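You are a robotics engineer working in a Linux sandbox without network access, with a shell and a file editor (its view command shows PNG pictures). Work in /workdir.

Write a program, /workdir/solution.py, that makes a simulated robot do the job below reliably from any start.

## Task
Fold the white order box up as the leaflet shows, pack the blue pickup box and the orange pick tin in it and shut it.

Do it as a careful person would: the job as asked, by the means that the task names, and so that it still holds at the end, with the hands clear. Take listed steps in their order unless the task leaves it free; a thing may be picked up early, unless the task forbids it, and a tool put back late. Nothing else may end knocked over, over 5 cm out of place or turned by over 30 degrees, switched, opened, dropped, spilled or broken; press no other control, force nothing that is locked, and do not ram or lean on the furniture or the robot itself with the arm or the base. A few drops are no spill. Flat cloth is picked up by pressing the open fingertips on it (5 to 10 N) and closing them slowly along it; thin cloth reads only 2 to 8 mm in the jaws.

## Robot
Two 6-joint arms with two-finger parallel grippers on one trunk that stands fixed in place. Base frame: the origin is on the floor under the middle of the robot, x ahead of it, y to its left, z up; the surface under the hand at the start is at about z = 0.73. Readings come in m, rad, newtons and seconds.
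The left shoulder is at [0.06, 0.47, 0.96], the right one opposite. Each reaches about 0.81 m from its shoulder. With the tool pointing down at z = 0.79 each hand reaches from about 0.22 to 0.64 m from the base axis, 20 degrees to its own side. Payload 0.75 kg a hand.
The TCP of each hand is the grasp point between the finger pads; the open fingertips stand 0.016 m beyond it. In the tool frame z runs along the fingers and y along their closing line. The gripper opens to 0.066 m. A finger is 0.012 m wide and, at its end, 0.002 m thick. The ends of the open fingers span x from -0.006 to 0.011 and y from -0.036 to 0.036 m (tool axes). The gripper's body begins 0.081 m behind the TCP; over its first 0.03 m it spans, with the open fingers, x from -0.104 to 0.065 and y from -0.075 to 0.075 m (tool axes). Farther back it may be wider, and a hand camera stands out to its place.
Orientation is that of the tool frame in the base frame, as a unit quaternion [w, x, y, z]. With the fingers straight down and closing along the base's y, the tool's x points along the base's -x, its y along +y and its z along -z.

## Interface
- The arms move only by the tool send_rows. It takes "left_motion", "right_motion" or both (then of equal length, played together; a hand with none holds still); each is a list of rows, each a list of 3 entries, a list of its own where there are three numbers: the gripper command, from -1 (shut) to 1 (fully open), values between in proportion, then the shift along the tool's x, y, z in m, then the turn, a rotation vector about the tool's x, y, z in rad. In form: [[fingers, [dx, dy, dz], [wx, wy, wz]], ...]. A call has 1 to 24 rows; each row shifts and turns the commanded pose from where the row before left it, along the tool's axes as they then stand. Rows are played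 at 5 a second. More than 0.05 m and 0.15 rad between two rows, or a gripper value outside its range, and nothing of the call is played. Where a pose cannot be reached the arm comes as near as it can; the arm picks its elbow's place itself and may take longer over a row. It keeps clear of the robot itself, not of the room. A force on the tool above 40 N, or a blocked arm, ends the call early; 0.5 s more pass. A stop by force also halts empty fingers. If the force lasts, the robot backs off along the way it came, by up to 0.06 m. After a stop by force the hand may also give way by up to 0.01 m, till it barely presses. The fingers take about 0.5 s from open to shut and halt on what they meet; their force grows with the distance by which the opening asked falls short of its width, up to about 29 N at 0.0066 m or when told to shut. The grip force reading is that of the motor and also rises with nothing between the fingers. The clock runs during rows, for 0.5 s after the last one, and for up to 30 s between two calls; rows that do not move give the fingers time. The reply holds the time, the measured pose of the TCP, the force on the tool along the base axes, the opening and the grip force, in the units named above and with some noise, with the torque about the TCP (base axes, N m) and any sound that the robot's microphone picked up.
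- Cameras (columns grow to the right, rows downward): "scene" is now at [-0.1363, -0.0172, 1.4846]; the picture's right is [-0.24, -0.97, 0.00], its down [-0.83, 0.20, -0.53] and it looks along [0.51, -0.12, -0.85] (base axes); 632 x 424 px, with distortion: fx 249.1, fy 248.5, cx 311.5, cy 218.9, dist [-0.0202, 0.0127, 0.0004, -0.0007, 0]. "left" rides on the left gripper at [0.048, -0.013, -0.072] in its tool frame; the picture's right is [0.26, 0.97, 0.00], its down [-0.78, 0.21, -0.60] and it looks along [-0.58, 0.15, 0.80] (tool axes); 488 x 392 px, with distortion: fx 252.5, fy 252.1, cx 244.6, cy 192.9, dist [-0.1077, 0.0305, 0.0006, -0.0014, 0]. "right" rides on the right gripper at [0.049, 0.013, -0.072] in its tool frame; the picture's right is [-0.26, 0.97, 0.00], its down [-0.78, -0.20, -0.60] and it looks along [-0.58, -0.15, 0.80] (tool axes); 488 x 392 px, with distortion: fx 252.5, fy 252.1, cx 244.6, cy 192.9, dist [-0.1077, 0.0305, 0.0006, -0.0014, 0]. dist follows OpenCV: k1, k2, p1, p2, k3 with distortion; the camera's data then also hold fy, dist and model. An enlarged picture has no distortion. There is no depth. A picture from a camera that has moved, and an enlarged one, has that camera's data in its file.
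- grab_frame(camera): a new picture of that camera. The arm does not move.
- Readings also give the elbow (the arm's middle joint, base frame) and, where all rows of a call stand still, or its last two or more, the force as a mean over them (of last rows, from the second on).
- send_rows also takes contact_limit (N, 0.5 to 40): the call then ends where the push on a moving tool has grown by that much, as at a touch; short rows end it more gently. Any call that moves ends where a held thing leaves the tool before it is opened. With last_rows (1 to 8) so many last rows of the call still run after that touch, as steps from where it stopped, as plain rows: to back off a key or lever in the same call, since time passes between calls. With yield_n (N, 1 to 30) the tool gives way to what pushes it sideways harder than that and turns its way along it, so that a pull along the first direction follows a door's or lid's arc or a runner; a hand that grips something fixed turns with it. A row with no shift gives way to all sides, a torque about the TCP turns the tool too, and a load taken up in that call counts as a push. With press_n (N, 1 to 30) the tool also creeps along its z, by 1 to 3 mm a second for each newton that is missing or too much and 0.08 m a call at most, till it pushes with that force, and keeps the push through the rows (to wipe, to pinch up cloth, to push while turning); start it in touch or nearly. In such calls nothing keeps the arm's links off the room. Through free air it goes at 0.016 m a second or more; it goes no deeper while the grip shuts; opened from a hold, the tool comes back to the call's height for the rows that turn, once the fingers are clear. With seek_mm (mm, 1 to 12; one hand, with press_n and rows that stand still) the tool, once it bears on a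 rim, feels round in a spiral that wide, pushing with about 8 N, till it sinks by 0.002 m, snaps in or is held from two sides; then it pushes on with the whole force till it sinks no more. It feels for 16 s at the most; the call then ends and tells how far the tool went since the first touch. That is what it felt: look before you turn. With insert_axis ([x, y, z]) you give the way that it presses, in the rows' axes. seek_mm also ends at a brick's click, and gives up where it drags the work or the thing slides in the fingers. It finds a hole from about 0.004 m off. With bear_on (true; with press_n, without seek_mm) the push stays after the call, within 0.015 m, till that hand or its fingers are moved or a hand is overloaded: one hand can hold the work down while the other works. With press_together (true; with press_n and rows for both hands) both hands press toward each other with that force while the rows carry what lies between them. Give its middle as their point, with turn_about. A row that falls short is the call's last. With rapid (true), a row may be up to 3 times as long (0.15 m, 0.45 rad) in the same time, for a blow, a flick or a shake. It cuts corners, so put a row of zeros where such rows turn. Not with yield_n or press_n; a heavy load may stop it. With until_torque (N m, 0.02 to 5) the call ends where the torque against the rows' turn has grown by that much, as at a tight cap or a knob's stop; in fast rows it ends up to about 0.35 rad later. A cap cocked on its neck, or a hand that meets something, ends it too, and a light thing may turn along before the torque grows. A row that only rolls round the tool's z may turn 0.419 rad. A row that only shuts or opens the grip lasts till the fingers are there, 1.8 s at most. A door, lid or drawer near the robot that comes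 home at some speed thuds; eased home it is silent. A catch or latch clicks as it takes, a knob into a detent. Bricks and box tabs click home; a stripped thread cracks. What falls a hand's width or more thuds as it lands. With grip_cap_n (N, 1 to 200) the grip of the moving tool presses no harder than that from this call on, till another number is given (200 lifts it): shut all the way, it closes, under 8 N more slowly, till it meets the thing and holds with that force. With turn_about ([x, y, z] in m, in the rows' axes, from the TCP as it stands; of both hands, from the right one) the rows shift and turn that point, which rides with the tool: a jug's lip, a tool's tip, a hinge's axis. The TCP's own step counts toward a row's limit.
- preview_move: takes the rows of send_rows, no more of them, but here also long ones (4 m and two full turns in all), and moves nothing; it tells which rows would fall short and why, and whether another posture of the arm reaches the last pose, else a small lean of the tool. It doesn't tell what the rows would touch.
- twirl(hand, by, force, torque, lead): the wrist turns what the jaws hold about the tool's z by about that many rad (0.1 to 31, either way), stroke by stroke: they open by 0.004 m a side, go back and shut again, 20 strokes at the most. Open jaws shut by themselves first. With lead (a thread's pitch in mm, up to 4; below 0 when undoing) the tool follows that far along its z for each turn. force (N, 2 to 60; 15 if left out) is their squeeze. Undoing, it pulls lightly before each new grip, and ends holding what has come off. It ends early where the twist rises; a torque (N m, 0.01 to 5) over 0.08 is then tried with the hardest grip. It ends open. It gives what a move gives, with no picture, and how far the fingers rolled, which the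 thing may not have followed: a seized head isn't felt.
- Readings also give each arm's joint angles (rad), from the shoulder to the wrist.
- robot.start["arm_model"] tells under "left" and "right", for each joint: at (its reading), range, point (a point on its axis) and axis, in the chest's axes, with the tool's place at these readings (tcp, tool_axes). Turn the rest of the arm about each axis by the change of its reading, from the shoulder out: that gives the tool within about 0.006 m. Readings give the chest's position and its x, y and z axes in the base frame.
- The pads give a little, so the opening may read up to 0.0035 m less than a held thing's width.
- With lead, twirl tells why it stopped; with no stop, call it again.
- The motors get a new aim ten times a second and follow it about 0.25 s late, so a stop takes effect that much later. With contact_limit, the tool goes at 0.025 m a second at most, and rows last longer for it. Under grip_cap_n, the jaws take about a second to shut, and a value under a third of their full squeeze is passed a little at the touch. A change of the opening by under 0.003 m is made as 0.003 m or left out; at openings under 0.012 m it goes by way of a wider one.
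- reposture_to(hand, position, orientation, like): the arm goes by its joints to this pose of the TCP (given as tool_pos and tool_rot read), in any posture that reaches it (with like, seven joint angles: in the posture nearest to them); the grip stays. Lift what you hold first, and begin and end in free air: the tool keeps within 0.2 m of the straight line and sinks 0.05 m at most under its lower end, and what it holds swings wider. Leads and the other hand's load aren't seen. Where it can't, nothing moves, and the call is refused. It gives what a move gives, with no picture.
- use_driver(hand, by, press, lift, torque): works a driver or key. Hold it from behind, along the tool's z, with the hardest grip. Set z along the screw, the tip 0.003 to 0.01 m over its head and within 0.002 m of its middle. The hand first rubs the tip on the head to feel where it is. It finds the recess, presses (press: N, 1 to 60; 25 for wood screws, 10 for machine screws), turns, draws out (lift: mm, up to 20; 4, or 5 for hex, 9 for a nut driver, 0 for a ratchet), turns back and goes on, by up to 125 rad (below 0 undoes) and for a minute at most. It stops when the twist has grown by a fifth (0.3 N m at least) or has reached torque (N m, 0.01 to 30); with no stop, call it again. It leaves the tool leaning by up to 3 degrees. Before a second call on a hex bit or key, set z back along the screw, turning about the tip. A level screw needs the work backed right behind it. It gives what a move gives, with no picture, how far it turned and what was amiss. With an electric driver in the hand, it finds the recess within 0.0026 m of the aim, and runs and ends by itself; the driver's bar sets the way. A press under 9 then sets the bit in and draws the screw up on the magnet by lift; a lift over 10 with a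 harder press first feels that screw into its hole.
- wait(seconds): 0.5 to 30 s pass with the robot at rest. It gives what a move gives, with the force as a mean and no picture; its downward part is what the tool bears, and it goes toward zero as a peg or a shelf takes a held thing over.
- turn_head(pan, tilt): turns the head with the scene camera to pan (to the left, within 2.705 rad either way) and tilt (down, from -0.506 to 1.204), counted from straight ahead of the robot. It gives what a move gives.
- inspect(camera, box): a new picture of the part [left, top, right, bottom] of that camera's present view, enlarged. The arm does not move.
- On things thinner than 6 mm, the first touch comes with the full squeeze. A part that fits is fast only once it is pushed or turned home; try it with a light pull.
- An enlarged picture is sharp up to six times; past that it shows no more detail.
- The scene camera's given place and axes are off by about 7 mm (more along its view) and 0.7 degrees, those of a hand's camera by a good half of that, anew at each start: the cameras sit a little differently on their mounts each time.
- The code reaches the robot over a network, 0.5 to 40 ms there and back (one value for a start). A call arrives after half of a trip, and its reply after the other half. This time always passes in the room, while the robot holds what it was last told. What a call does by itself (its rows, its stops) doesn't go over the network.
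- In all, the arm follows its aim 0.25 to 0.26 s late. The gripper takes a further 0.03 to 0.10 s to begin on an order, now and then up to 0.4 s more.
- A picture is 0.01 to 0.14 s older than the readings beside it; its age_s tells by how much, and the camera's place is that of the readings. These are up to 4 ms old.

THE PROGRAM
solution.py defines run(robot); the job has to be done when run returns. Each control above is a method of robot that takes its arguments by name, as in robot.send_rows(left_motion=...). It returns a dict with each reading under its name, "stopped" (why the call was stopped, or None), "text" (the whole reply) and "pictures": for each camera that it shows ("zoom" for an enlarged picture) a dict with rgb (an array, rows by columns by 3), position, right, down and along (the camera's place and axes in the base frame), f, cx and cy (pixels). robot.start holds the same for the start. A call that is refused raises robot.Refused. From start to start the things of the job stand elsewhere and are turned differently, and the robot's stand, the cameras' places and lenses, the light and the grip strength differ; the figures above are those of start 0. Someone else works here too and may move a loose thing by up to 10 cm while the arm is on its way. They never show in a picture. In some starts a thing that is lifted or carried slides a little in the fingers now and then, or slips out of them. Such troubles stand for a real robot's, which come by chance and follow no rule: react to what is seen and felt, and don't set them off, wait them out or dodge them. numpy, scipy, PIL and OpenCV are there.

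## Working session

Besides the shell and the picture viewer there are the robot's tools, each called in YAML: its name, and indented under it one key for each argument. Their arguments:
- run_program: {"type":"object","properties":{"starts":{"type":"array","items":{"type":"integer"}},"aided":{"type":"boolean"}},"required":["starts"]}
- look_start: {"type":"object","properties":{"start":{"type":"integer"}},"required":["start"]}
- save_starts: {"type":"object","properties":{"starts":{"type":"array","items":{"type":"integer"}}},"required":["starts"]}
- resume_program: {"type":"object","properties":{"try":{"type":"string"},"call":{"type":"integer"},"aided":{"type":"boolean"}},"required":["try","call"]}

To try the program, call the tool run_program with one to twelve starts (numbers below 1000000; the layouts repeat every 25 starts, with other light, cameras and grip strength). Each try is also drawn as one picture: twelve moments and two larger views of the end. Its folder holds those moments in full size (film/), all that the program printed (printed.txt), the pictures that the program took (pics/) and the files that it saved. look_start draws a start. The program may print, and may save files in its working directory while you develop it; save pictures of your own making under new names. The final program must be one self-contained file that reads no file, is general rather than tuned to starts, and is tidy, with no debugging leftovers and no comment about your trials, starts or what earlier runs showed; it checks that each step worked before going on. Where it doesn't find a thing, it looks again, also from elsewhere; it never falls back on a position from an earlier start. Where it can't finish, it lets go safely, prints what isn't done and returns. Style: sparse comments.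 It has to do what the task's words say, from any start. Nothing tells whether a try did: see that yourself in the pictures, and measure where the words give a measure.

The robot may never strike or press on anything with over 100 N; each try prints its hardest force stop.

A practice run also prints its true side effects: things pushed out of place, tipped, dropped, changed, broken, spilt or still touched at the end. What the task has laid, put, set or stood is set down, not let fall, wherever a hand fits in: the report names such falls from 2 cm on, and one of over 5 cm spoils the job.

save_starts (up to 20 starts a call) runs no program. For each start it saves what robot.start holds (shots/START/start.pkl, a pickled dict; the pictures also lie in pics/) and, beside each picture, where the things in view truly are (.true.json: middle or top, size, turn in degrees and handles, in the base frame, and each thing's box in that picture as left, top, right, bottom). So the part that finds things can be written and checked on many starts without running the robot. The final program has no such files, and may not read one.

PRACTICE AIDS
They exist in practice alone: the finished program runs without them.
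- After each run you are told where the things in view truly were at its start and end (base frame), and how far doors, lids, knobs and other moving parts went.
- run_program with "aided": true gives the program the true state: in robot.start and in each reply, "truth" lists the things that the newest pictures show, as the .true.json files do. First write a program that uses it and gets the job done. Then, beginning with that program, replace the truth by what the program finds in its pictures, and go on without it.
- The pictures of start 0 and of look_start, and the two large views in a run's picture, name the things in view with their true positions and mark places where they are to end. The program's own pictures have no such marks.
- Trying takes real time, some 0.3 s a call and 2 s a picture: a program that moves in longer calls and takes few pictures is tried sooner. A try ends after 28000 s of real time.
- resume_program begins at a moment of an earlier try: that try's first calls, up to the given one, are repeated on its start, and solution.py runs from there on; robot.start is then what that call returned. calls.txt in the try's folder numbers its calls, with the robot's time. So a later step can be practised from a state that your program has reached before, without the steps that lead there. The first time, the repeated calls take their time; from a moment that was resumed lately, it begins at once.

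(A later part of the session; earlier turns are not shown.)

```bash
cd /workdir && ls && wc -l src/*.py dev/*.py && cat mk.sh
```

```text
ana1.py
ana2.py
ana3.py
ana4.py
ana5.py
ana6.py
crop.py
dev
mk.sh
mock.py
mont.py
mv.py
pics
rect.py
rep.py
res.py
runs
shots
solution.py
src
start0
top.py
v
window.py
   291 src/a_arm.py
    81 src/b_box.py
   168 src/c_see.py
    54 src/c_see2.py
   209 src/d_eyes.py
   259 src/e_tray.py
   201 src/f_lid.py
   170 src/g_job.py
    18 dev/a2.py
    10 dev/a3.py
    18 dev/a4.py
    22 dev/a5.py
   135 dev/aid.py
   139 dev/base.py
    28 dev/c1.py
    14 dev/e1.py
    27 dev/e2.py
    37 dev/e3.py
    14 dev/e4.py
    26 dev/e5.py
    31 dev/e6.py
    27 dev/e7.py
    24 dev/e8.py
    20 dev/f1.py
   102 dev/fold.py
   126 dev/fold_old.py
    27 dev/g1.py
    43 dev/g2.py
    25 dev/g3.py
    46 dev/g4.py
    34 dev/g5.py
    10 dev/g6.py
    16 dev/g7.py
     9 dev/g8.py
     5 dev/g9.py
    11 dev/h1.py
     7 dev/h2.py
     4 dev/h3.py
     6 dev/h4.py
     5 dev/i1.py
    12 dev/i2.py
    10 dev/i3.py
     7 dev/i4.py
    11 dev/i5.py
    12 dev/i6.py
    10 dev/i7.py
     4 dev/i8.py
    15 dev/i9.py
    28 dev/id1.py
    17 dev/id2.py
    36 dev/job.py
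    24 dev/kin.py
   225 dev/lib.py
   180 dev/lid.py
   141 dev/see.py
   173 dev/steps.py
   151 dev/steps_051.py
    23 dev/t1.py
    17 dev/t2.py
    43 dev/t3.py
    26 dev/t4.py
    32 dev/t5.py
    14 dev/t6.py
    29 dev/u1.py
  3739 total
if [ "$1" = final ]; then cat src/*.py | grep -v '#D$' > solution.py; else cat src/*.py dev/aid.py "$@" > solution.py; fi
```

```bash
cd /workdir && cat src/a_arm.py src/b_box.py
```

```text
"""Fold the order box, pack it and shut it.

Card springs back, so each crease is folded well past its final angle. The hand cameras calibrate the arms and the
scene camera on the flat blank; from then on a model of the box is fitted to the scene camera's pictures.
"""
import contextlib
import copy
import itertools
import re

import cv2
import numpy as np
from scipy.spatial.transform import Rotation as Rot

X, Y, Z = np.eye(3)
DEG, MM = np.pi / 180, 0.001
TABLE = 0.73
JAWS = 0.066
TIP = np.array([0.003, 0, 0.016])
UPPER, FORE, HAND, CRANK = 0.3058, 0.3, np.array([0.003, 0, 0.216]), 0.196
FLANGE = np.array([[0, 0, 1.0], [0, 1, 0], [-1, 0, 0]])
LOW = np.array([-3.05, -1.81, 0.04, -3.05, -1.83, -3.05])
HIGH = np.array([3.05, 1.22, 3.10, 3.05, 2.19, 3.05])
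STIFFNESS = np.array([77, 210, 190, 38, 60, 15])
EFFORT = np.array([3, 3, 3, 0.8, 1.2, 0.3])
# Corners of the hand's rail, camera, mount and wrist, from the fingertips.
HULL = np.array([[x, y, z] for xs, y0, zs in (((-25, 19), 75, (-97, -124)), ((45, 62), 22, (-86, -108)),
                                              ((-53, -107), 30, (-121, -156)), ((-38, 32), 35, (-216, -250)))
                 for x in xs for y in (-y0, y0) for z in zs]) * MM


class Failed(Exception):
    pass


def sin(degrees):
    return np.sin(degrees * DEG)


def cos(degrees):
    return np.cos(degrees * DEG)


def unit(v):
    return np.asarray(v, float) / np.linalg.norm(v)


def rotv(v):
    return cv2.Rodrigues(np.asarray(v, float))[0]


def logr(R):
    return Rot.from_matrix(R).as_rotvec()


def frame(z, y):
    z = unit(z)
    y = unit(y - np.dot(y, z) * z)
    return np.column_stack([np.cross(y, z), y, z])


class Pose:
    """Point between the fingertips, tool axes, jaw opening, and the push wanted at a point of the tool."""

    def __init__(self, p, R, w=JAWS, F=(0, 0, 0), at=(0, 0, 0)):
        self.p, self.R, self.w = np.array(p, float), R, w
        self.F, self.at = np.array(F, float), np.array(at, float)

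    def but(self, **changes):
        return Pose(**{**vars(self), **changes})

    def up(self, height):
        return self.but(p=self.p + height * Z, F=(0, 0, 0))

    def back(self, way):
        return self.but(p=self.p - way * self.R[:, 2], F=(0, 0, 0))

    def toward(self, other, t):
        def mix(a, b):
            return a + (b - a) * t
        return Pose(mix(self.p, other.p), self.R @ rotv(logr(self.R.T @ other.R) * t), mix(self.w, other.w),
                    mix(self.F, other.F), mix(self.at, other.at))


class Arm:
    def __init__(self, name, start):
        self.name = name
        self.side = 1 if name == 'left' else -1
        self.shoulder = np.array([0.06, 0.47 * self.side, 0.96])
        self.trim = np.array([0, -0.004, -0.001, 0.007, -0.002, -0.003])
        self.q, self.offset = np.zeros((2, 6))
        self.home = Pose([0.3, 0.1 + 0.38 * self.side, 0.94], frame([0, -self.side * sin(20), -cos(20)], self.side * X))
        self.read(start)
        self.settle(self.opening)

    def read(self, reply):
        R = Rot.from_quat(np.roll(reply[self.name + '_tool_rot'], -1)).as_matrix()
        q = self.ik(reply[self.name + '_tool_pos'] + R @ TIP, R)[0] + self.offset
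        self.went, self.q = np.clip((q - self.q) / 0.006, -1, 1), q
        self.tip, self.R = self.fk(q)[:2]
        self.opening, self.squeeze = reply[self.name + '_opening'], reply[self.name + '_grasp_force']

    def settle(self, w):
        """The commanded pose is the measured one."""
        self.aim, self.command = Pose(self.tip, self.R, w), self.tcp(self.q - self.offset)
        self.target = self.easy = self.q
        self.band, self.slack, self.run, self.load, self.bias = np.zeros((5, 6))

    def correct(self, change):
        """The joints truly stand so much farther than was thought."""
        self.offset, self.q, self.target = self.offset + change, self.q + change, self.target + change
        self.tip, self.R = self.fk(self.q)[:2]
        self.aim = Pose(*self.fk(self.target)[:2], self.aim.w)

    def chain(self, q):
        R, p, axes, points = np.eye(3), self.shoulder, [], []
        links = (0 * X, UPPER * (X * np.sin(CRANK) + Z * np.cos(CRANK)), 0 * X, FORE * X, 0 * X, FLANGE @ HAND)
        for axis, angle, link in zip((Z, Y, Y, X, Y, X), q - [0, 0, np.pi / 2, 0, 0, 0], links):
            axes.append(R @ axis)
            points.append(p)
            R = R @ rotv(axis * angle)
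            p = p + R @ link
        return p, R @ FLANGE, np.array(axes), np.array(points)

    def fk(self, q):
        p, R, axes, points = self.chain(q)
        return p, R, np.vstack([np.cross(axes, p - points).T, axes.T])

    def tcp(self, q):
        p, R = self.chain(q)[:2]
        return Pose(p - R @ TIP, R)

    def ik(self, p, R):
        d = p - R @ HAND - self.shoulder
        reach = np.linalg.norm(d)
        far = np.clip(reach, 0.05, UPPER + FORE - 1e-4)
        yaw, rise = np.arctan2(d[1], d[0]), np.arcsin(d[2] / reach)
        upper, fore = (np.arccos((a * a + far * far - b * b) / (2 * a * far)) for a, b in ((UPPER, FORE), (FORE, UPPER)))
        shoulder, slope = np.pi / 2 - rise - upper - CRANK, fore - rise
        M = (rotv(Z * yaw) @ rotv(Y * slope)).T @ R @ FLANGE.T
        return np.array([yaw, shoulder, slope + np.pi / 2 - shoulder, np.arctan2(M[1, 0], -M[2, 0]),
                         np.arccos(np.clip(M[0, 0], -1, 1)), np.arctan2(M[0, 1], M[0, 2])]), reach

    def room(self, poses):
        """How comfortably the arm gets through these poses: under 0 it doesn't, 1 is ample."""
        worst, before = 1.0, None
        for pose in poses:
            q, reach = self.ik(pose.p, pose.R)
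            q, hull = q - self.offset, pose.p + HULL @ pose.R.T
            plate = np.maximum(hull[:, 0] - 0.205, hull[:, 2] - 0.84).min()
            jump = before is not None and np.abs(q - before).max() > 2.5
            worst = min(worst, (0.592 - reach) / 0.05, (reach - 0.17) / 0.05, (np.minimum(q - LOW, HIGH - q).min() - 0.05) / 0.3,
                        (q[4] - 0.25) / 0.4, plate / 0.02, -1 if jump else 1)
            before = q
        return worst

    def row(self, pose):
        """One row to the pose, with what the soft joints need on top for their friction and for the push."""
        q, reach = self.ik(pose.p, pose.R)
        far = reach - 0.45
        band = np.array([4.2, 11 + 28 * far, 5.2, 1.5, 1.5, 2]) / 1000
        sag = np.array([0, -55 * far, 44 * far + 220 * far ** 2, 0, 0, 0]) / 1000
        load = self.fk(q)[2].T @ np.r_[pose.F, np.cross(pose.R @ pose.at, pose.F)] / STIFFNESS
        self.slack = np.clip(self.slack + (q - self.target + load - self.load) / 0.002, -1, 1)
        self.run = np.where(self.run * (q - self.target) < 0, 0, self.run) + q - self.target
        self.target, self.load, self.aim, self.band = q, load, pose, band
        self.easy = q + band * self.slack + load + self.bias
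        was, goal = self.command, self.tcp(np.clip(self.easy + sag + self.trim - self.offset, LOW, HIGH))
        shift, turn = was.R.T @ (goal.p - was.p), logr(was.R.T @ goal.R)
        share = 1 / max(1, np.linalg.norm(shift) / 0.049, np.linalg.norm(turn) / 0.148)
        self.command = was.toward(goal, share)
        return [float(np.clip(2 * pose.w / JAWS - 1, -1, 1)), (shift * share).tolist(), (turn * share).tolist()]

    def push(self):
        """The force that the tool puts on the work, from how far the joints are held back; smooth joints count most."""
        J = self.fk(self.q)[2]
        J = J[:3] + np.cross(J[3:].T, self.R @ self.aim.at).T
        doubt = STIFFNESS * (0.004 + self.band * (1 - np.abs(self.went)))
        return np.linalg.lstsq(J.T / doubt[:, None], STIFFNESS * (self.easy - self.q - self.band * self.went) / doubt, rcond=None)[0]

    def learn(self):
        moved = np.abs(self.run) > 0.012
        change = 0.6 * (moved | (np.arange(6) > 2)) * np.clip(self.target - self.q, -0.015, 0.015)
        self.trim, self.easy = self.trim + change, self.easy - change
        self.target = self.q

    def lean_in(self):
        """Push harder where the work holds the hand back."""
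        self.bias = np.clip(self.bias + 0.6 * (self.target - self.q), -EFFORT / STIFFNESS, EFFORT / STIFFNESS)

    def route(self, goal, height):
        """Over to the goal by the joints, with the fingertips at least this high."""
        ends = [e.up(max(0, height - e.p[2])) for e in (self.aim, goal)]
        qs = [self.ik(e.p, e.R)[0] for e in ends]
        count = int(max(np.abs(qs[1] - qs[0]).max() / 0.12, np.linalg.norm(ends[1].p - ends[0].p) / 0.036)) + 1
        way = []
        for t in np.linspace(0, 1, count + 1):
            pose = Pose(*self.fk(qs[0] + (qs[1] - qs[0]) * t)[:2], ends[0].toward(ends[1], t).w)
            way.append(pose.up(max(0, height - pose.p[2])))
        return way + [goal]

    def parked(self):
        return np.linalg.norm(self.home.p - self.aim.p) < 0.003 and self.aim.w == JAWS

    def finger(self, p, least=0, out=None):
        """Shut fingers set on a point, leaning toward their shoulder as far as the reach asks."""
        out = unit((p - self.shoulder) * [1, 1, 0]) if out is None else out
        for lean in range(least, 60, 2):
            z = out * sin(lean) - Z * cos(lean)
            if np.linalg.norm(p - HAND[2] * z - self.shoulder) < 0.565:
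                break
        return Pose(p + Z * 0.005 * sin(lean), frame(z, np.cross(Z, out)), 0.0)


class Motion:
    def __init__(self, robot):
        self.robot, self.clicks = robot, 0
        self.left, self.right = self.arms = [Arm(name, robot.start) for name in ('left', 'right')]

    def take(self, reply):
        for arm in self.arms:
            arm.read(reply)
        self.clicks += sum(line.count('click') for line in reply['text'].splitlines() if 'heard' in line)
        return reply

    def play(self, poses, anyway=False, **options):
        before = [dict(vars(arm)) for arm in self.arms]
        call = {arm.name + '_motion': [arm.row(pose) for pose in way] for arm, way in poses.items()}
        text = self.robot.preview_move(**call)['text']
        if 'would fall short' in text and not anyway:
            for arm, state in zip(self.arms, before):
                vars(arm).update(state)
            raise Failed(text)
        return self.take(self.robot.send_rows(**call, **options))['stopped']

    def move(self, ways, step=0.035, turn=0.125, free=False, **options):
        """Take the hands through their poses; free says that they end in the open, where their lag can be learnt."""
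        rows = {}
        for arm, way in ways.items():
            rows[arm], a = [], arm.aim
            for b in way:
                count = int(np.ceil(max(np.linalg.norm(b.p - a.p) / step, np.linalg.norm(logr(a.R.T @ b.R)) / turn,
                                        np.linalg.norm(b.F - a.F) / 4, 1) - 1e-6))
                rows[arm] += [a.toward(b, (i + 1) / count) for i in range(count)]
                a = b
        while any(rows.values()):
            count = min(24, max(map(len, rows.values())))
            poses = {arm: (way + [way[-1] if way else arm.aim] * count)[:count] for arm, way in rows.items()}
            stop = self.play(poses, **options)
            if stop:
                count = min(count, int(re.search(r'row (\d+)', stop + ' row 1').group(1)))
                aims = {arm: poses[arm][count - 1] if arm in poses else arm.aim for arm in self.arms}
                for arm in self.arms:
                    arm.settle(aims[arm].w)
                if 'left the tool' not in stop:
                    raise Failed(stop)
                self.say('(left the tool)')  #D
                rows = {arm: [aims[arm]] + rows.get(arm, [])[count:] for arm in self.arms}
            else:
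                rows = {arm: way[count:] for arm, way in rows.items()}
        if free:
            for arm in ways:
                arm.learn()

    def go(self, arm, *way, **options):
        self.move({arm: way}, **options)

    def travel(self, arm, goal, height=TABLE + 0.085):
        self.go(arm, *arm.route(goal, height), goal, free=True)

    def grip(self, arm, pose, cap=200):
        """Shut the jaws, wait till they rest, and tell their opening."""
        for _ in range(6):
            was = arm.opening
            self.go(arm, *[pose.but(w=0)] * 4, grip_cap_n=cap)
            if was - arm.opening < 0.0005 and arm.squeeze > 4:
                break
        return arm.opening

    def release(self, arm, pose, w):
        for _ in range(3):
            self.go(arm, *[pose.but(w=w)] * 2, grip_cap_n=200)
            if arm.opening > w - 0.004:
                return
        raise Failed(f'the {arm.name} jaws did not open')

    def park(self, *arms):
        """Take hands aside, out of the scene camera's way, with their cameras toward the box."""
        self.move({arm: arm.route(arm.home, max(TABLE + 0.1, arm.aim.p[2])) for arm in arms or self.arms if not arm.parked()}, free=True)


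def mirrored(half):
    return half + [(-u, v) for u, v in half[::-1]]


# name: the panel it hangs on, a point of its crease, the way out from that, its outline (mm, on the flat blank)
PANELS = {
    'floor': (None, (0, 0), (0, 1), mirrored([(91.5, -98.3), (91.5, 94.9)])),
    'front wall': ('floor', (0, -98.3), (0, -1), mirrored([(91.5, -148.3), (91.5, -98.3)])),
    'wall top': ('front wall', (0, -148.3), (0, -1), mirrored([(90, -155.2), (90, -148.3)])),
    'inner wall': ('wall top', (0, -155.2), (0, -1), mirrored([(33, -202), (34, -205), (67, -205), (68, -202), (86, -202), (88.5, -155.2)])),
    'back wall': ('floor', (0, 94.9), (0, 1), mirrored([(91.5, 94.9), (91.5, 144.8)])),
    'lid': ('back wall', (0, 144.8), (0, 1), mirrored([(87.5, 144.8), (87.5, 328)])),
    'lid flap': ('lid', (0, 328), (0, 1), mirrored([(83, 328), (71, 370)]))}
for side, s in (('left', -1), ('right', 1)):
    for name, parent, crease, out, outline in (
            ('side', 'floor', (91.5, 0), (1, 0), [(91.5, -95), (141.8, -95), (141.8, 91.4), (91.5, 91.4)]),
            ('front ear', side + ' side', (0, -95), (0, -1), [(94, -153.5), (129.5, -153.5), (139.5, -133.5), (139.5, -95), (94, -95)]),
            ('back ear', side + ' side', (0, 91.4), (0, 1), [(94, 91.4), (139.5, 91.4), (139.5, 129), (129.5, 149), (94, 149)]),
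            ('lid wing', 'lid', (87.3, 0), (1, 0), [(87.3, 151), (98, 154.5), (108, 163), (118, 178), (128.5, 197), (128.5, 305.5), (87.3, 321.5)])):
        PANELS[f'{side} {name}'] = parent, (s * crease[0], crease[1]), (s * out[0], out[1]), [(s * u, v) for u, v in outline[::s]]
NAMES = list(PANELS)
HALF = 1.5


def fold(angles):
    """Where each panel lies in the box's frame: a turn and a shift (mm) for its points on the flat blank."""
    places = {None: (np.eye(3), HALF * Z)}
    for name, (parent, crease, out, _) in PANELS.items():
        (R, t), Q, o = places[parent], rotv(np.array([out[1], -out[0], 0]) * angles.get(name, 0) * DEG), np.array([*crease, 0])
        places[name] = R @ Q, t + R @ (o - Q @ o)
    return [np.array([places[name][k] for name in NAMES]) for k in (0, 1)]


def outline_points(step=3.5):
    """Points along the panels' outlines: the panel, the place, the way along, and whether it is a cut edge."""
    rows = []
    for i, name in enumerate(NAMES):
        corners = np.array(PANELS[name][3], float)
        for a, b in zip(corners, np.roll(corners, -1, 0)):
            count = int(np.linalg.norm(b - a) / step)
            rows += [(i, *(a + (b - a) * (k + 0.5) / count), 0, *unit(b - a), 0) for k in range(count)]
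    rows = np.array(rows)
    outlines = [np.float32(panel[3]) for panel in PANELS.values()]
    cut = [all(cv2.pointPolygonTest(outline, (u + dv, v - du), False) < 0 for outline in outlines) for _, u, v, _, du, dv, _ in rows]
    return rows[:, 0].astype(int), rows[:, 1:4], rows[:, 4:], np.array(cut)


OWNER, POINTS, ALONG, CUT = outline_points()


class Box:
    """Where the box's floor lies, and how far each crease is folded (degrees)."""

    def __init__(self, c, yaw, angles=None):
        self.c, self.yaw, self.B = np.array([c[0], c[1], TABLE]), yaw, rotv(Z * yaw)
        self.angles = {**dict.fromkeys(NAMES, 0.0), **(angles or {})}

    def at(self, u, v, z=0.0):
        return self.c + self.B @ np.array([u, v, z]) * MM

    def but(self, angles):
        return Box(self.c, self.yaw, {**self.angles, **angles})

    def bent(self, back, lid):
        return self.but({'back wall': back, 'lid': lid})

    def lid(self, u, s, n=0.0):
        """A point by the lid, and the lid's axes: across it, along it from its crease, and off its inner face."""
        back = self.angles['back wall']
        L = self.B @ rotv(X * (back + self.angles['lid']) * DEG)
        return self.at(0, 94.9 + 50 * cos(back), HALF + 50 * sin(back)) + L @ [u, s, n] * MM, L

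    def stages(self, goal, count):
        return [Box(self.c + (goal.c - self.c) * t, self.yaw + (goal.yaw - self.yaw) * t, self.angles) for t in np.linspace(0, 1, count)]

    def place(self, owner, points, folded=None):
        """Where points of the flat blank now lie; owner tells their panels."""
        R, t = folded or fold(self.angles)
        return self.c + (np.einsum('nij,nj->ni', R[owner], points) + t[owner]) @ self.B.T * MM
```

```bash
cd /workdir && cat src/e_tray.py
```

```text
SIDE = {-1: 'left', 1: 'right'}
END = {-1: 'front', 1: 'back'}


def moment(angle, rest):
    """What a crease of 190 mm takes to hold at this angle (N mm)."""
    return 230 * np.clip((angle - rest) / (rest * 2 / 3 + 13.5), 0, 1)


class Crease:
    """A crease that lies on the table, and a hand set to it that leans toward its shoulder."""

    def __init__(self, box, name, arm, along, lean):
        _, (u, v), out, _ = PANELS[name]
        self.name, self.lean, self.width = name, lean, 50.3
        self.n = box.B @ np.array([*out, 0.0])
        self.a = np.cross(Z, self.n)
        self.flip = np.sign(self.a @ (arm.shoulder - box.at(u, v)))
        self.a *= self.flip
        self.o = box.at(u, v) + self.a * along * MM

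    def tip(self, out, z, w, push=(0, 0), tilt=12, lean=None):
        """The outer fingertip so far outside the crease and above the table; a tilt raises the inner one."""
        lean = self.lean if lean is None else lean
        across = cos(tilt) * self.n - sin(tilt) * Z
        back = cos(lean) * (cos(tilt) * Z + sin(tilt) * self.n) + sin(lean) * self.a
        p = self.o + (self.n * out + Z * (z + 5 * sin(lean))) * MM - across * w / 2
        return Pose(p, frame(-back, self.flip * across), w, push[0] * self.n + push[1] * Z, self.flip * Y * w / 2)

    def bend(self, angle, depth, w, rest, squeeze=0.0):
        """The finger holds the flap at this angle, its tip so far past the flap's edge."""
        along, normal = np.array([cos(angle), sin(angle)]), np.array([-sin(angle), cos(angle)])
        slope = min(17, 90 - angle)
        tip = self.width * along - HALF * normal + [0, HALF] - depth * np.array([sin(slope), cos(slope)])
        push = moment(angle, rest) / (self.width - depth * (slope < 17)) * normal - squeeze * along
        return self.tip(tip[0], max(tip[1], 0), w, push)

    def anchor(self, arm):
        """Take the crease's place from where the fingertip has met the work."""
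        self.o = self.o + arm.tip + arm.R @ arm.aim.at - arm.aim.p - arm.aim.R @ arm.aim.at

    def felt(self, arm):  #D
        d = (arm.tip + arm.R @ (self.flip * Y) * arm.opening / 2 - self.o) / MM  #D
        return np.round([d @ self.n, d[2] - 5 * sin(self.lean)]).astype(int).tolist()  #D


class Tray(Eyes):
    """Steps 2 to 5 of the leaflet."""

    def shift(self, goal, spots):
        """Slide the box to the goal under two fingers."""
        ways = {}
        for arm, choice in zip(self.arms, spots):
            tracks = [[arm.finger(b.at(u, v, 3)) for b in self.box.stages(goal, 4)] for u, v in choice if v > -98 or self.box.angles['front wall'] < 5]
            ways[arm] = max(tracks, key=lambda way: min(arm.room(way), 0.3))
        self.move({arm: arm.route(way[0].up(0.015), TABLE + 0.1) for arm, way in ways.items()}, free=True)
        self.move({arm: [way[0], way[0].but(F=-10 * Z)] + [p.but(F=3 * unit(way[-1].p - way[-2].p) - 10 * Z) for p in way[1:] + way[-1:] * 2]
                   + [way[-1].but(F=-6 * Z), way[-1], way[-1].up(0.015)] for arm, way in ways.items()}, step=0.012)
        self.move({arm: [way[-1].up(0.08)] for arm, way in ways.items()})
        self.box = Box(goal.c, goal.yaw, self.box.angles)

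    def hold(self, arm, p, press=17, lean=22, out=None):
        """The pose in which shut fingers press on a point."""
        pose = arm.finger(p, lean, out).but(F=-press * Z)
        return max((pose.but(R=pose.R @ rotv(Z * roll * DEG)) for roll in (0, 30, -30, 60, -60)), key=lambda pose: min(arm.room([pose]), 0.9))

    def against(self, arm, way, other, hold):
        """Move one hand while the other holds the work against its push."""
        self.move({arm: way, other: [hold.but(F=hold.F - 0.6 * p.F * [1, 1, 0]) for p in way]})

    def engage(self, arm, c, w, other, hold, push):
        """Pin the blank with one hand; slide a fingertip of the other along the table to the flap's edge."""
        rest = self.box.angles[c.name]
        edge, away = c.width * (cos(rest) - 0.3 * sin(rest)), c.width + 10
        self.move({arm: arm.route(c.tip(away, 30, w), TABLE + 0.09), other: other.route(hold.up(0.03), TABLE + 0.09)}, free=True)
        self.move({arm: [c.tip(away, 12, w)], other: [hold.up(0.012)]}, free=True, step=0.008)
        self.move({arm: [c.tip(away, 0, w), c.tip(away, 0, w, (0, -5))], other: [hold.up(0), hold]}, step=0.005)
        self.against(arm, [c.tip(edge + 5, 0, w, (-3, -4)), c.tip(edge, 0, w, (-6, -4)), c.tip(edge, 0, w, (-push, -4))], other, hold)
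        self.say('engaged', round(edge), c.felt(arm))  #D
        c.anchor(arm)
        return edge

    def hands(self, s):
        """The hand that folds this side, and the one that holds."""
        return (self.left, self.right) if s > 0 else (self.right, self.left)

    def pry(self, s):
        """Break in the crease of one side: that side is pinned, and the blank is lifted by its other edge."""
        arm, other = self.hands(-s)
        c, hold, w = Crease(self.box, SIDE[-s] + ' side', arm, 0, 22), self.hold(other, self.box.at(120 * s, 0, 3)), 0.05
        push = 10 if self.box.angles[c.name] < 4 else 6
        span = 183 + self.engage(arm, c, w, other, hold, push)
        need = 270 / span

        def lift(t):
            return c.tip(span * cos(t) - 183, span * sin(t), w, (-push * cos(t) - need * sin(t), need * cos(t) - push * sin(t)))
        self.against(arm, [lift(t) for t in (1.5, 4, 7, 11, 16, 21, 26, 31, 36, 37)], other, hold)
        self.say('pried', SIDE[s] + ' side')  #D
        self.against(arm, [lift(t) for t in (30, 22, 14, 8, 4)] + [c.tip(c.width, 15, w), c.tip(c.width + 15, 15, w)], other, hold)
        self.move({arm: [arm.aim.up(0.06)], other: [hold.up(0), hold.up(0.08)]})

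    def sweep(self, s, top=142):
        """Fold a side in, far enough over for it to spring back upright."""
        arm, other = self.hands(s)
        c, w, rest = Crease(self.box, SIDE[s] + ' side', arm, 20, 30), 0.036, self.box.angles[SIDE[s] + ' side']
        hold = self.hold(other, self.box.at(-40 * s, 60 * other.side, 3), 17, 28, -other.side * self.box.B @ Y)
        if rest < 16:
            self.engage(arm, c, w, other, hold, 7)
        else:
            outside = c.tip(c.width * cos(rest) + 12, max(c.width * sin(rest) - 15, 3), w)
            self.move({arm: arm.route(outside.up(0.04), TABLE + 0.09), other: other.route(hold.up(0.012), TABLE + 0.09)}, free=True)
            self.move({arm: [outside], other: [hold.up(0), hold]}, step=0.012)
        squeeze = 8 * (rest < 45)
        for pair in np.reshape(np.r_[rest + 6, rest + 14, np.linspace(rest + 24, top, 11), top], (-1, 2)):
            self.against(arm, [c.bend(t, min(15, c.width * sin(rest) + 0.3 * (t - rest)), w, rest, squeeze * cos(min(1.2 * t, 90))) for t in pair], other, hold)
            arm.lean_in()
        self.say('swept', c.name)  #D
        arm.bias = np.zeros(6)
        self.against(arm, [c.bend(t, 15, w, 75) for t in np.linspace(top - 10, 68, 5)] + [c.tip(26, 70, w)], other, hold)
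        self.move({arm: [arm.aim.up(0.02)], other: [hold.up(0), hold.up(0.09)]})

    def round_ear(self, s, e, lean, top=162):
        """One finger takes an ear round by its free end, then the jaws pinch it toward its side."""
        def pose(angle, push=1.3):
            late = np.clip(angle / 90, 0, 1)
            r = (56 - 0.33 * lean) * (1 - late) + 38 * late
            w = min(60, 2 * r * sin(angle) - 8) if angle > 90 else np.clip(1.2 * angle, 0, 60)
            p = self.box.at(s * (99.5 - r * sin(angle) + w / 2), -1.8 + e * (93.2 + r * cos(angle)), 27)
            R = frame([0, -e * sin(lean), -cos(lean)], X * e)
            return Pose(p, self.box.B @ R, w * MM, self.box.B @ [-s * cos(angle), -e * sin(angle), 0] * push * (angle < 140))
        return ([pose(-36, 0)] + [pose(t) for t in (-10, 5, 20, 35, 50, 50, 65, 80, 95, 110, 125, 140, 152, top, top, top, top)]
                + [pose(t, 0) for t in (140, 115, 90, 65)])

    def ear(self, s, e):
        """Fold in an ear at the back (e = 1) or the front. For a side's first ear the holding finger backs that side."""
        arm, other = self.hands(e)
        hold = other.finger(self.box.at(*((62 * s, -45) if e > 0 else (8, 62)), 3), 32, self.box.B @ Y * e).but(F=-15 * Z)
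        way = max((self.round_ear(s, e, lean) for lean in (30, 20, 10, 38, 45)), key=lambda way: min(arm.room(way), 0.3))
        self.move({arm: arm.route(way[0].up(0.045), TABLE + 0.09), other: other.route(hold.up(0.055), TABLE + 0.09)})
        self.go(other, hold.up(0.012), free=True, step=0.015)
        self.move({arm: way[:1], other: [hold.up(0), hold]}, step=0.015)
        self.go(arm, *way[1:7])
        self.say('half', f'{SIDE[s]} {END[e]} ear', SIDE[s] + ' side', round(e * (arm.tip - arm.aim.p) @ self.box.B @ Y / MM))  #D
        if e * (arm.tip - arm.aim.p) @ self.box.B @ Y > 0.012:
            self.go(arm, *[pose.but(p=pose.p + self.box.B @ [0, 0.025 * e, 0], F=0 * Z) for pose in (arm.aim, way[2], way[0])])
            raise Failed('an ear jammed')
        self.go(arm, *way[7:-4])
        self.say('round', f'{SIDE[s]} {END[e]} ear')  #D
        self.go(arm, *way[-4:], way[-1].up(0.06))
        self.go(other, hold.up(0), hold.up(0.09))

    def astride(self, s, v):
        """Shut jaws at the foot of a side wall, leaning so that they hold it upright."""
        return Pose(self.box.at(s * 92.5, v, 9), self.box.B @ frame([s * sin(9), -sin(30), -cos(30)], X), 0.0)

    def wide(self, take, s, w):
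        """The same, with the jaws so far open round the leaning wall."""
        return take.but(p=take.p + w * (self.box.B @ X * s * 0.4 * cos(self.box.angles[SIDE[s] + ' side']) + Z / 8), w=w)

    def pinch(self, arm, take, s):
        self.go(arm, *[self.wide(take, s, w) for w in (0.056, 0.056, 0.04, 0.02, 0, 0, 0)], grip_cap_n=14, step=0.02)
        if not 0.001 < self.grip(arm, take, 14) < 0.006:
            raise Failed(f'a side wall was not gripped (jaws at {arm.opening:.4f})')

    def unpinch(self, arm, take):
        self.go(arm, take, *[take.but(w=w).up(h) for w, h in ((0, 0), (0.012, 0.001), (0.014, 0.002), (0.02, 0.012), (0.034, 0.025))],
                take.but(w=0.04).up(0.08), step=0.02)

    def tip_tray(self):
        """Break in the front crease: the front wall is pinned and the tray is tipped by its near side, pinched upright."""
        box, arm, other = self.box, self.left, self.right
        hold = self.hold(other, box.at(0, -120, 3), 17, 34, box.B @ Y)
        take, hinge = self.astride(-1, 28), box.at(0, -98.3, HALF)

        def tipped(angle):
            Q = rotv(box.B @ X * angle * DEG)
            return Pose(hinge + Q @ (take.p - hinge), Q @ take.R, 0.0, Q @ Z * 2.2 * (angle > 0))
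        self.move({arm: arm.route(self.wide(take, -1, 0.056).up(0.06), TABLE + 0.09), other: other.route(hold.up(0.012), TABLE + 0.09)}, free=True)
        self.go(other, hold.up(0), hold)
        self.pinch(arm, take, -1)
        self.go(arm, *[tipped(t) for t in np.linspace(5, 40, 8)], tipped(40))
        self.say('tipped', 'left side', 'front wall')  #D
        self.go(arm, *[tipped(t).but(F=0 * Z) for t in (34, 27, 20, 15)])
        self.go(other, hold.up(0), hold.up(0.07), other.finger(box.at(0, -300, 150), 30))
        self.go(arm, *[tipped(t).but(F=0 * Z) for t in (10, 5, 0, 0)])

    def roll(self):
        """Stand the front wall up and roll its inner wall over the ears, till its tabs click into the floor."""
        arm, other, near, flat = self.right, self.left, self.astride(-1, 28), self.box.angles['front wall'] < 8
        if flat:
            self.tip_tray()
        else:
            self.travel(other, self.wide(near, -1, 0.056).up(0.06), TABLE + 0.09)
            self.pinch(other, near, -1)
        self.go(other, near.up(-0.003).but(F=-15 * Z))
        box = self.look({'left side': 90, 'front wall': 14 if flat else self.box.angles['front wall']})
        if box.angles['front wall'] < 6:
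            raise Failed('the front crease was not broken in')
        c, far = Crease(box, 'front wall', arm, 25, 20), self.astride(1, 15)
        names = 'front wall', 'wall top', 'inner wall'  #D

        def lead(out, z, tilt, w, push=(0, 0)):
            """The leading fingertip at this place; the other trails it."""
            pose = c.tip(out + w * cos(tilt), z - w * sin(tilt), w * MM, push, tilt, 22 * (1 - tilt / 45))
            return pose.but(at=-pose.at)

        def under(angle, r):
            return lead(r * cos(angle), r * sin(angle) + HALF, 45, 0, (-2.8 * sin(angle), 2.8 * cos(angle)))

        def over(angle, r, tilt, w):
            return lead(-3 - 4 * min(angle / 135, 1) - r * sin(angle) + 2 * cos(angle), 53 + r * cos(angle) + 2 * sin(angle), tilt, w,
                        (-7 * max(cos(angle), 0), -7 * sin(angle)))

        def vice(w, tilt):
            return lead(0, 0, tilt, w).but(p=lead(-max(w, 10) / 2 + 2, 3, 0, 0).p)
        rest, hold = box.angles['front wall'], other.aim
        if box.angles['wall top'] + box.angles['inner wall'] < 35:
            end, low = 106 * cos(rest), max(104 * sin(rest) - 11, 7)
            self.travel(arm, lead(end + 13, low + 9, 45, 0), TABLE + 0.09)
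            self.against(arm, [lead(end + out, low, 45, 0) for out in (13, 2, -9)], other, hold)
            self.against(arm, [under(t, r) for t, r in ((rest + 4, 93), (rest + 12, 89), *[(t, 84) for t in np.linspace(rest + 24, 90, 5)])], other, hold)
            way = [over(10, 33, 45, 20), over(25, 34, 45, 42), over(40, 35, 45, 56), over(55, 35, 42, 58)]
        else:
            self.travel(arm, lead(25, 78, 50, 66), TABLE + 0.1)
            way = [lead(out, z, tilt, 66, (-3, 0)) for out, z, tilt in ((8, 76, 50), (-10, 77, 49), (-25, 77, 47), (-35, 73, 43))]
        self.against(arm, way + [over(76, 35, 33, 56)], other, hold)
        self.say('over', *names)  #D
        self.unpinch(other, hold.up(0.003))
        self.travel(other, self.wide(far, 1, 0.056).up(0.063))
        self.pinch(other, far, 1)
        self.go(other, far.up(-0.003).but(F=-8 * Z))
        self.go(arm, over(85, 35, 28, 52), over(92, 35, 24, 49), over(105, 35, 17, 46), over(120, 36, 9, 42))
        self.go(arm, over(135, 40, 0, 40), over(146, 47, -4, 36), over(152, 53, -5, 33), *[lead(-29, 3, -5, 33)] * 2, grip_cap_n=200)
        self.say('down', *names, 'left front ear', 'right front ear')  #D
        self.go(arm, *[vice(w, tilt) for w, tilt in ((26, -5), (20, -3), (14, -1), (7, 1), (0, 3), (0, 5), (0, 5))])
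        for _ in range(4):
            if arm.opening > 0.0105:
                self.go(arm, *[vice(0, tilt) for tilt in (0, -5, -5, 0, 6, 6)])
        self.say('vice', *names)  #D
        self.unpinch(other, far)
        self.go(arm, *[vice(0, 0)] * 3, grip_cap_n=10)
        for attempt, inward in enumerate((4, 2, 6, 0, 4)):
            if self.clicks:
                break
            top = box.at(70, (arm.tip - box.c) @ box.B @ Y / MM + inward, 52)
            press = other.finger(top, 35, box.B @ [-sin(12), -cos(12), 0]).but(F=-(18 + 3 * attempt) * box.B @ [0, 0.3, 1])
            self.travel(other, press.up(0.018), TABLE + (0.07 if attempt else 0.085))
            self.go(other, press.up(0), step=0.007)
            self.against(other, [press.up(0).toward(press, t) for t in (0.2, 0.4, 0.6, 0.8, 1, 1)], arm, vice(0, 0))
            self.say('press', self.clicks, 'wall top', np.round(box.B.T @ (other.tip - arm.tip) / MM).tolist())  #D
            if not self.clicks:
                self.release(arm, vice(0, 0), 0.014)
                self.grip(arm, vice(0, 0), 10)
            self.go(other, press.up(0), press.up(0.018))
        self.go(other, other.aim.but(p=box.at(50, 10, 105)))
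        self.release(arm, vice(0, 0), 0.026)
        self.go(arm, arm.aim.up(0.07))
```

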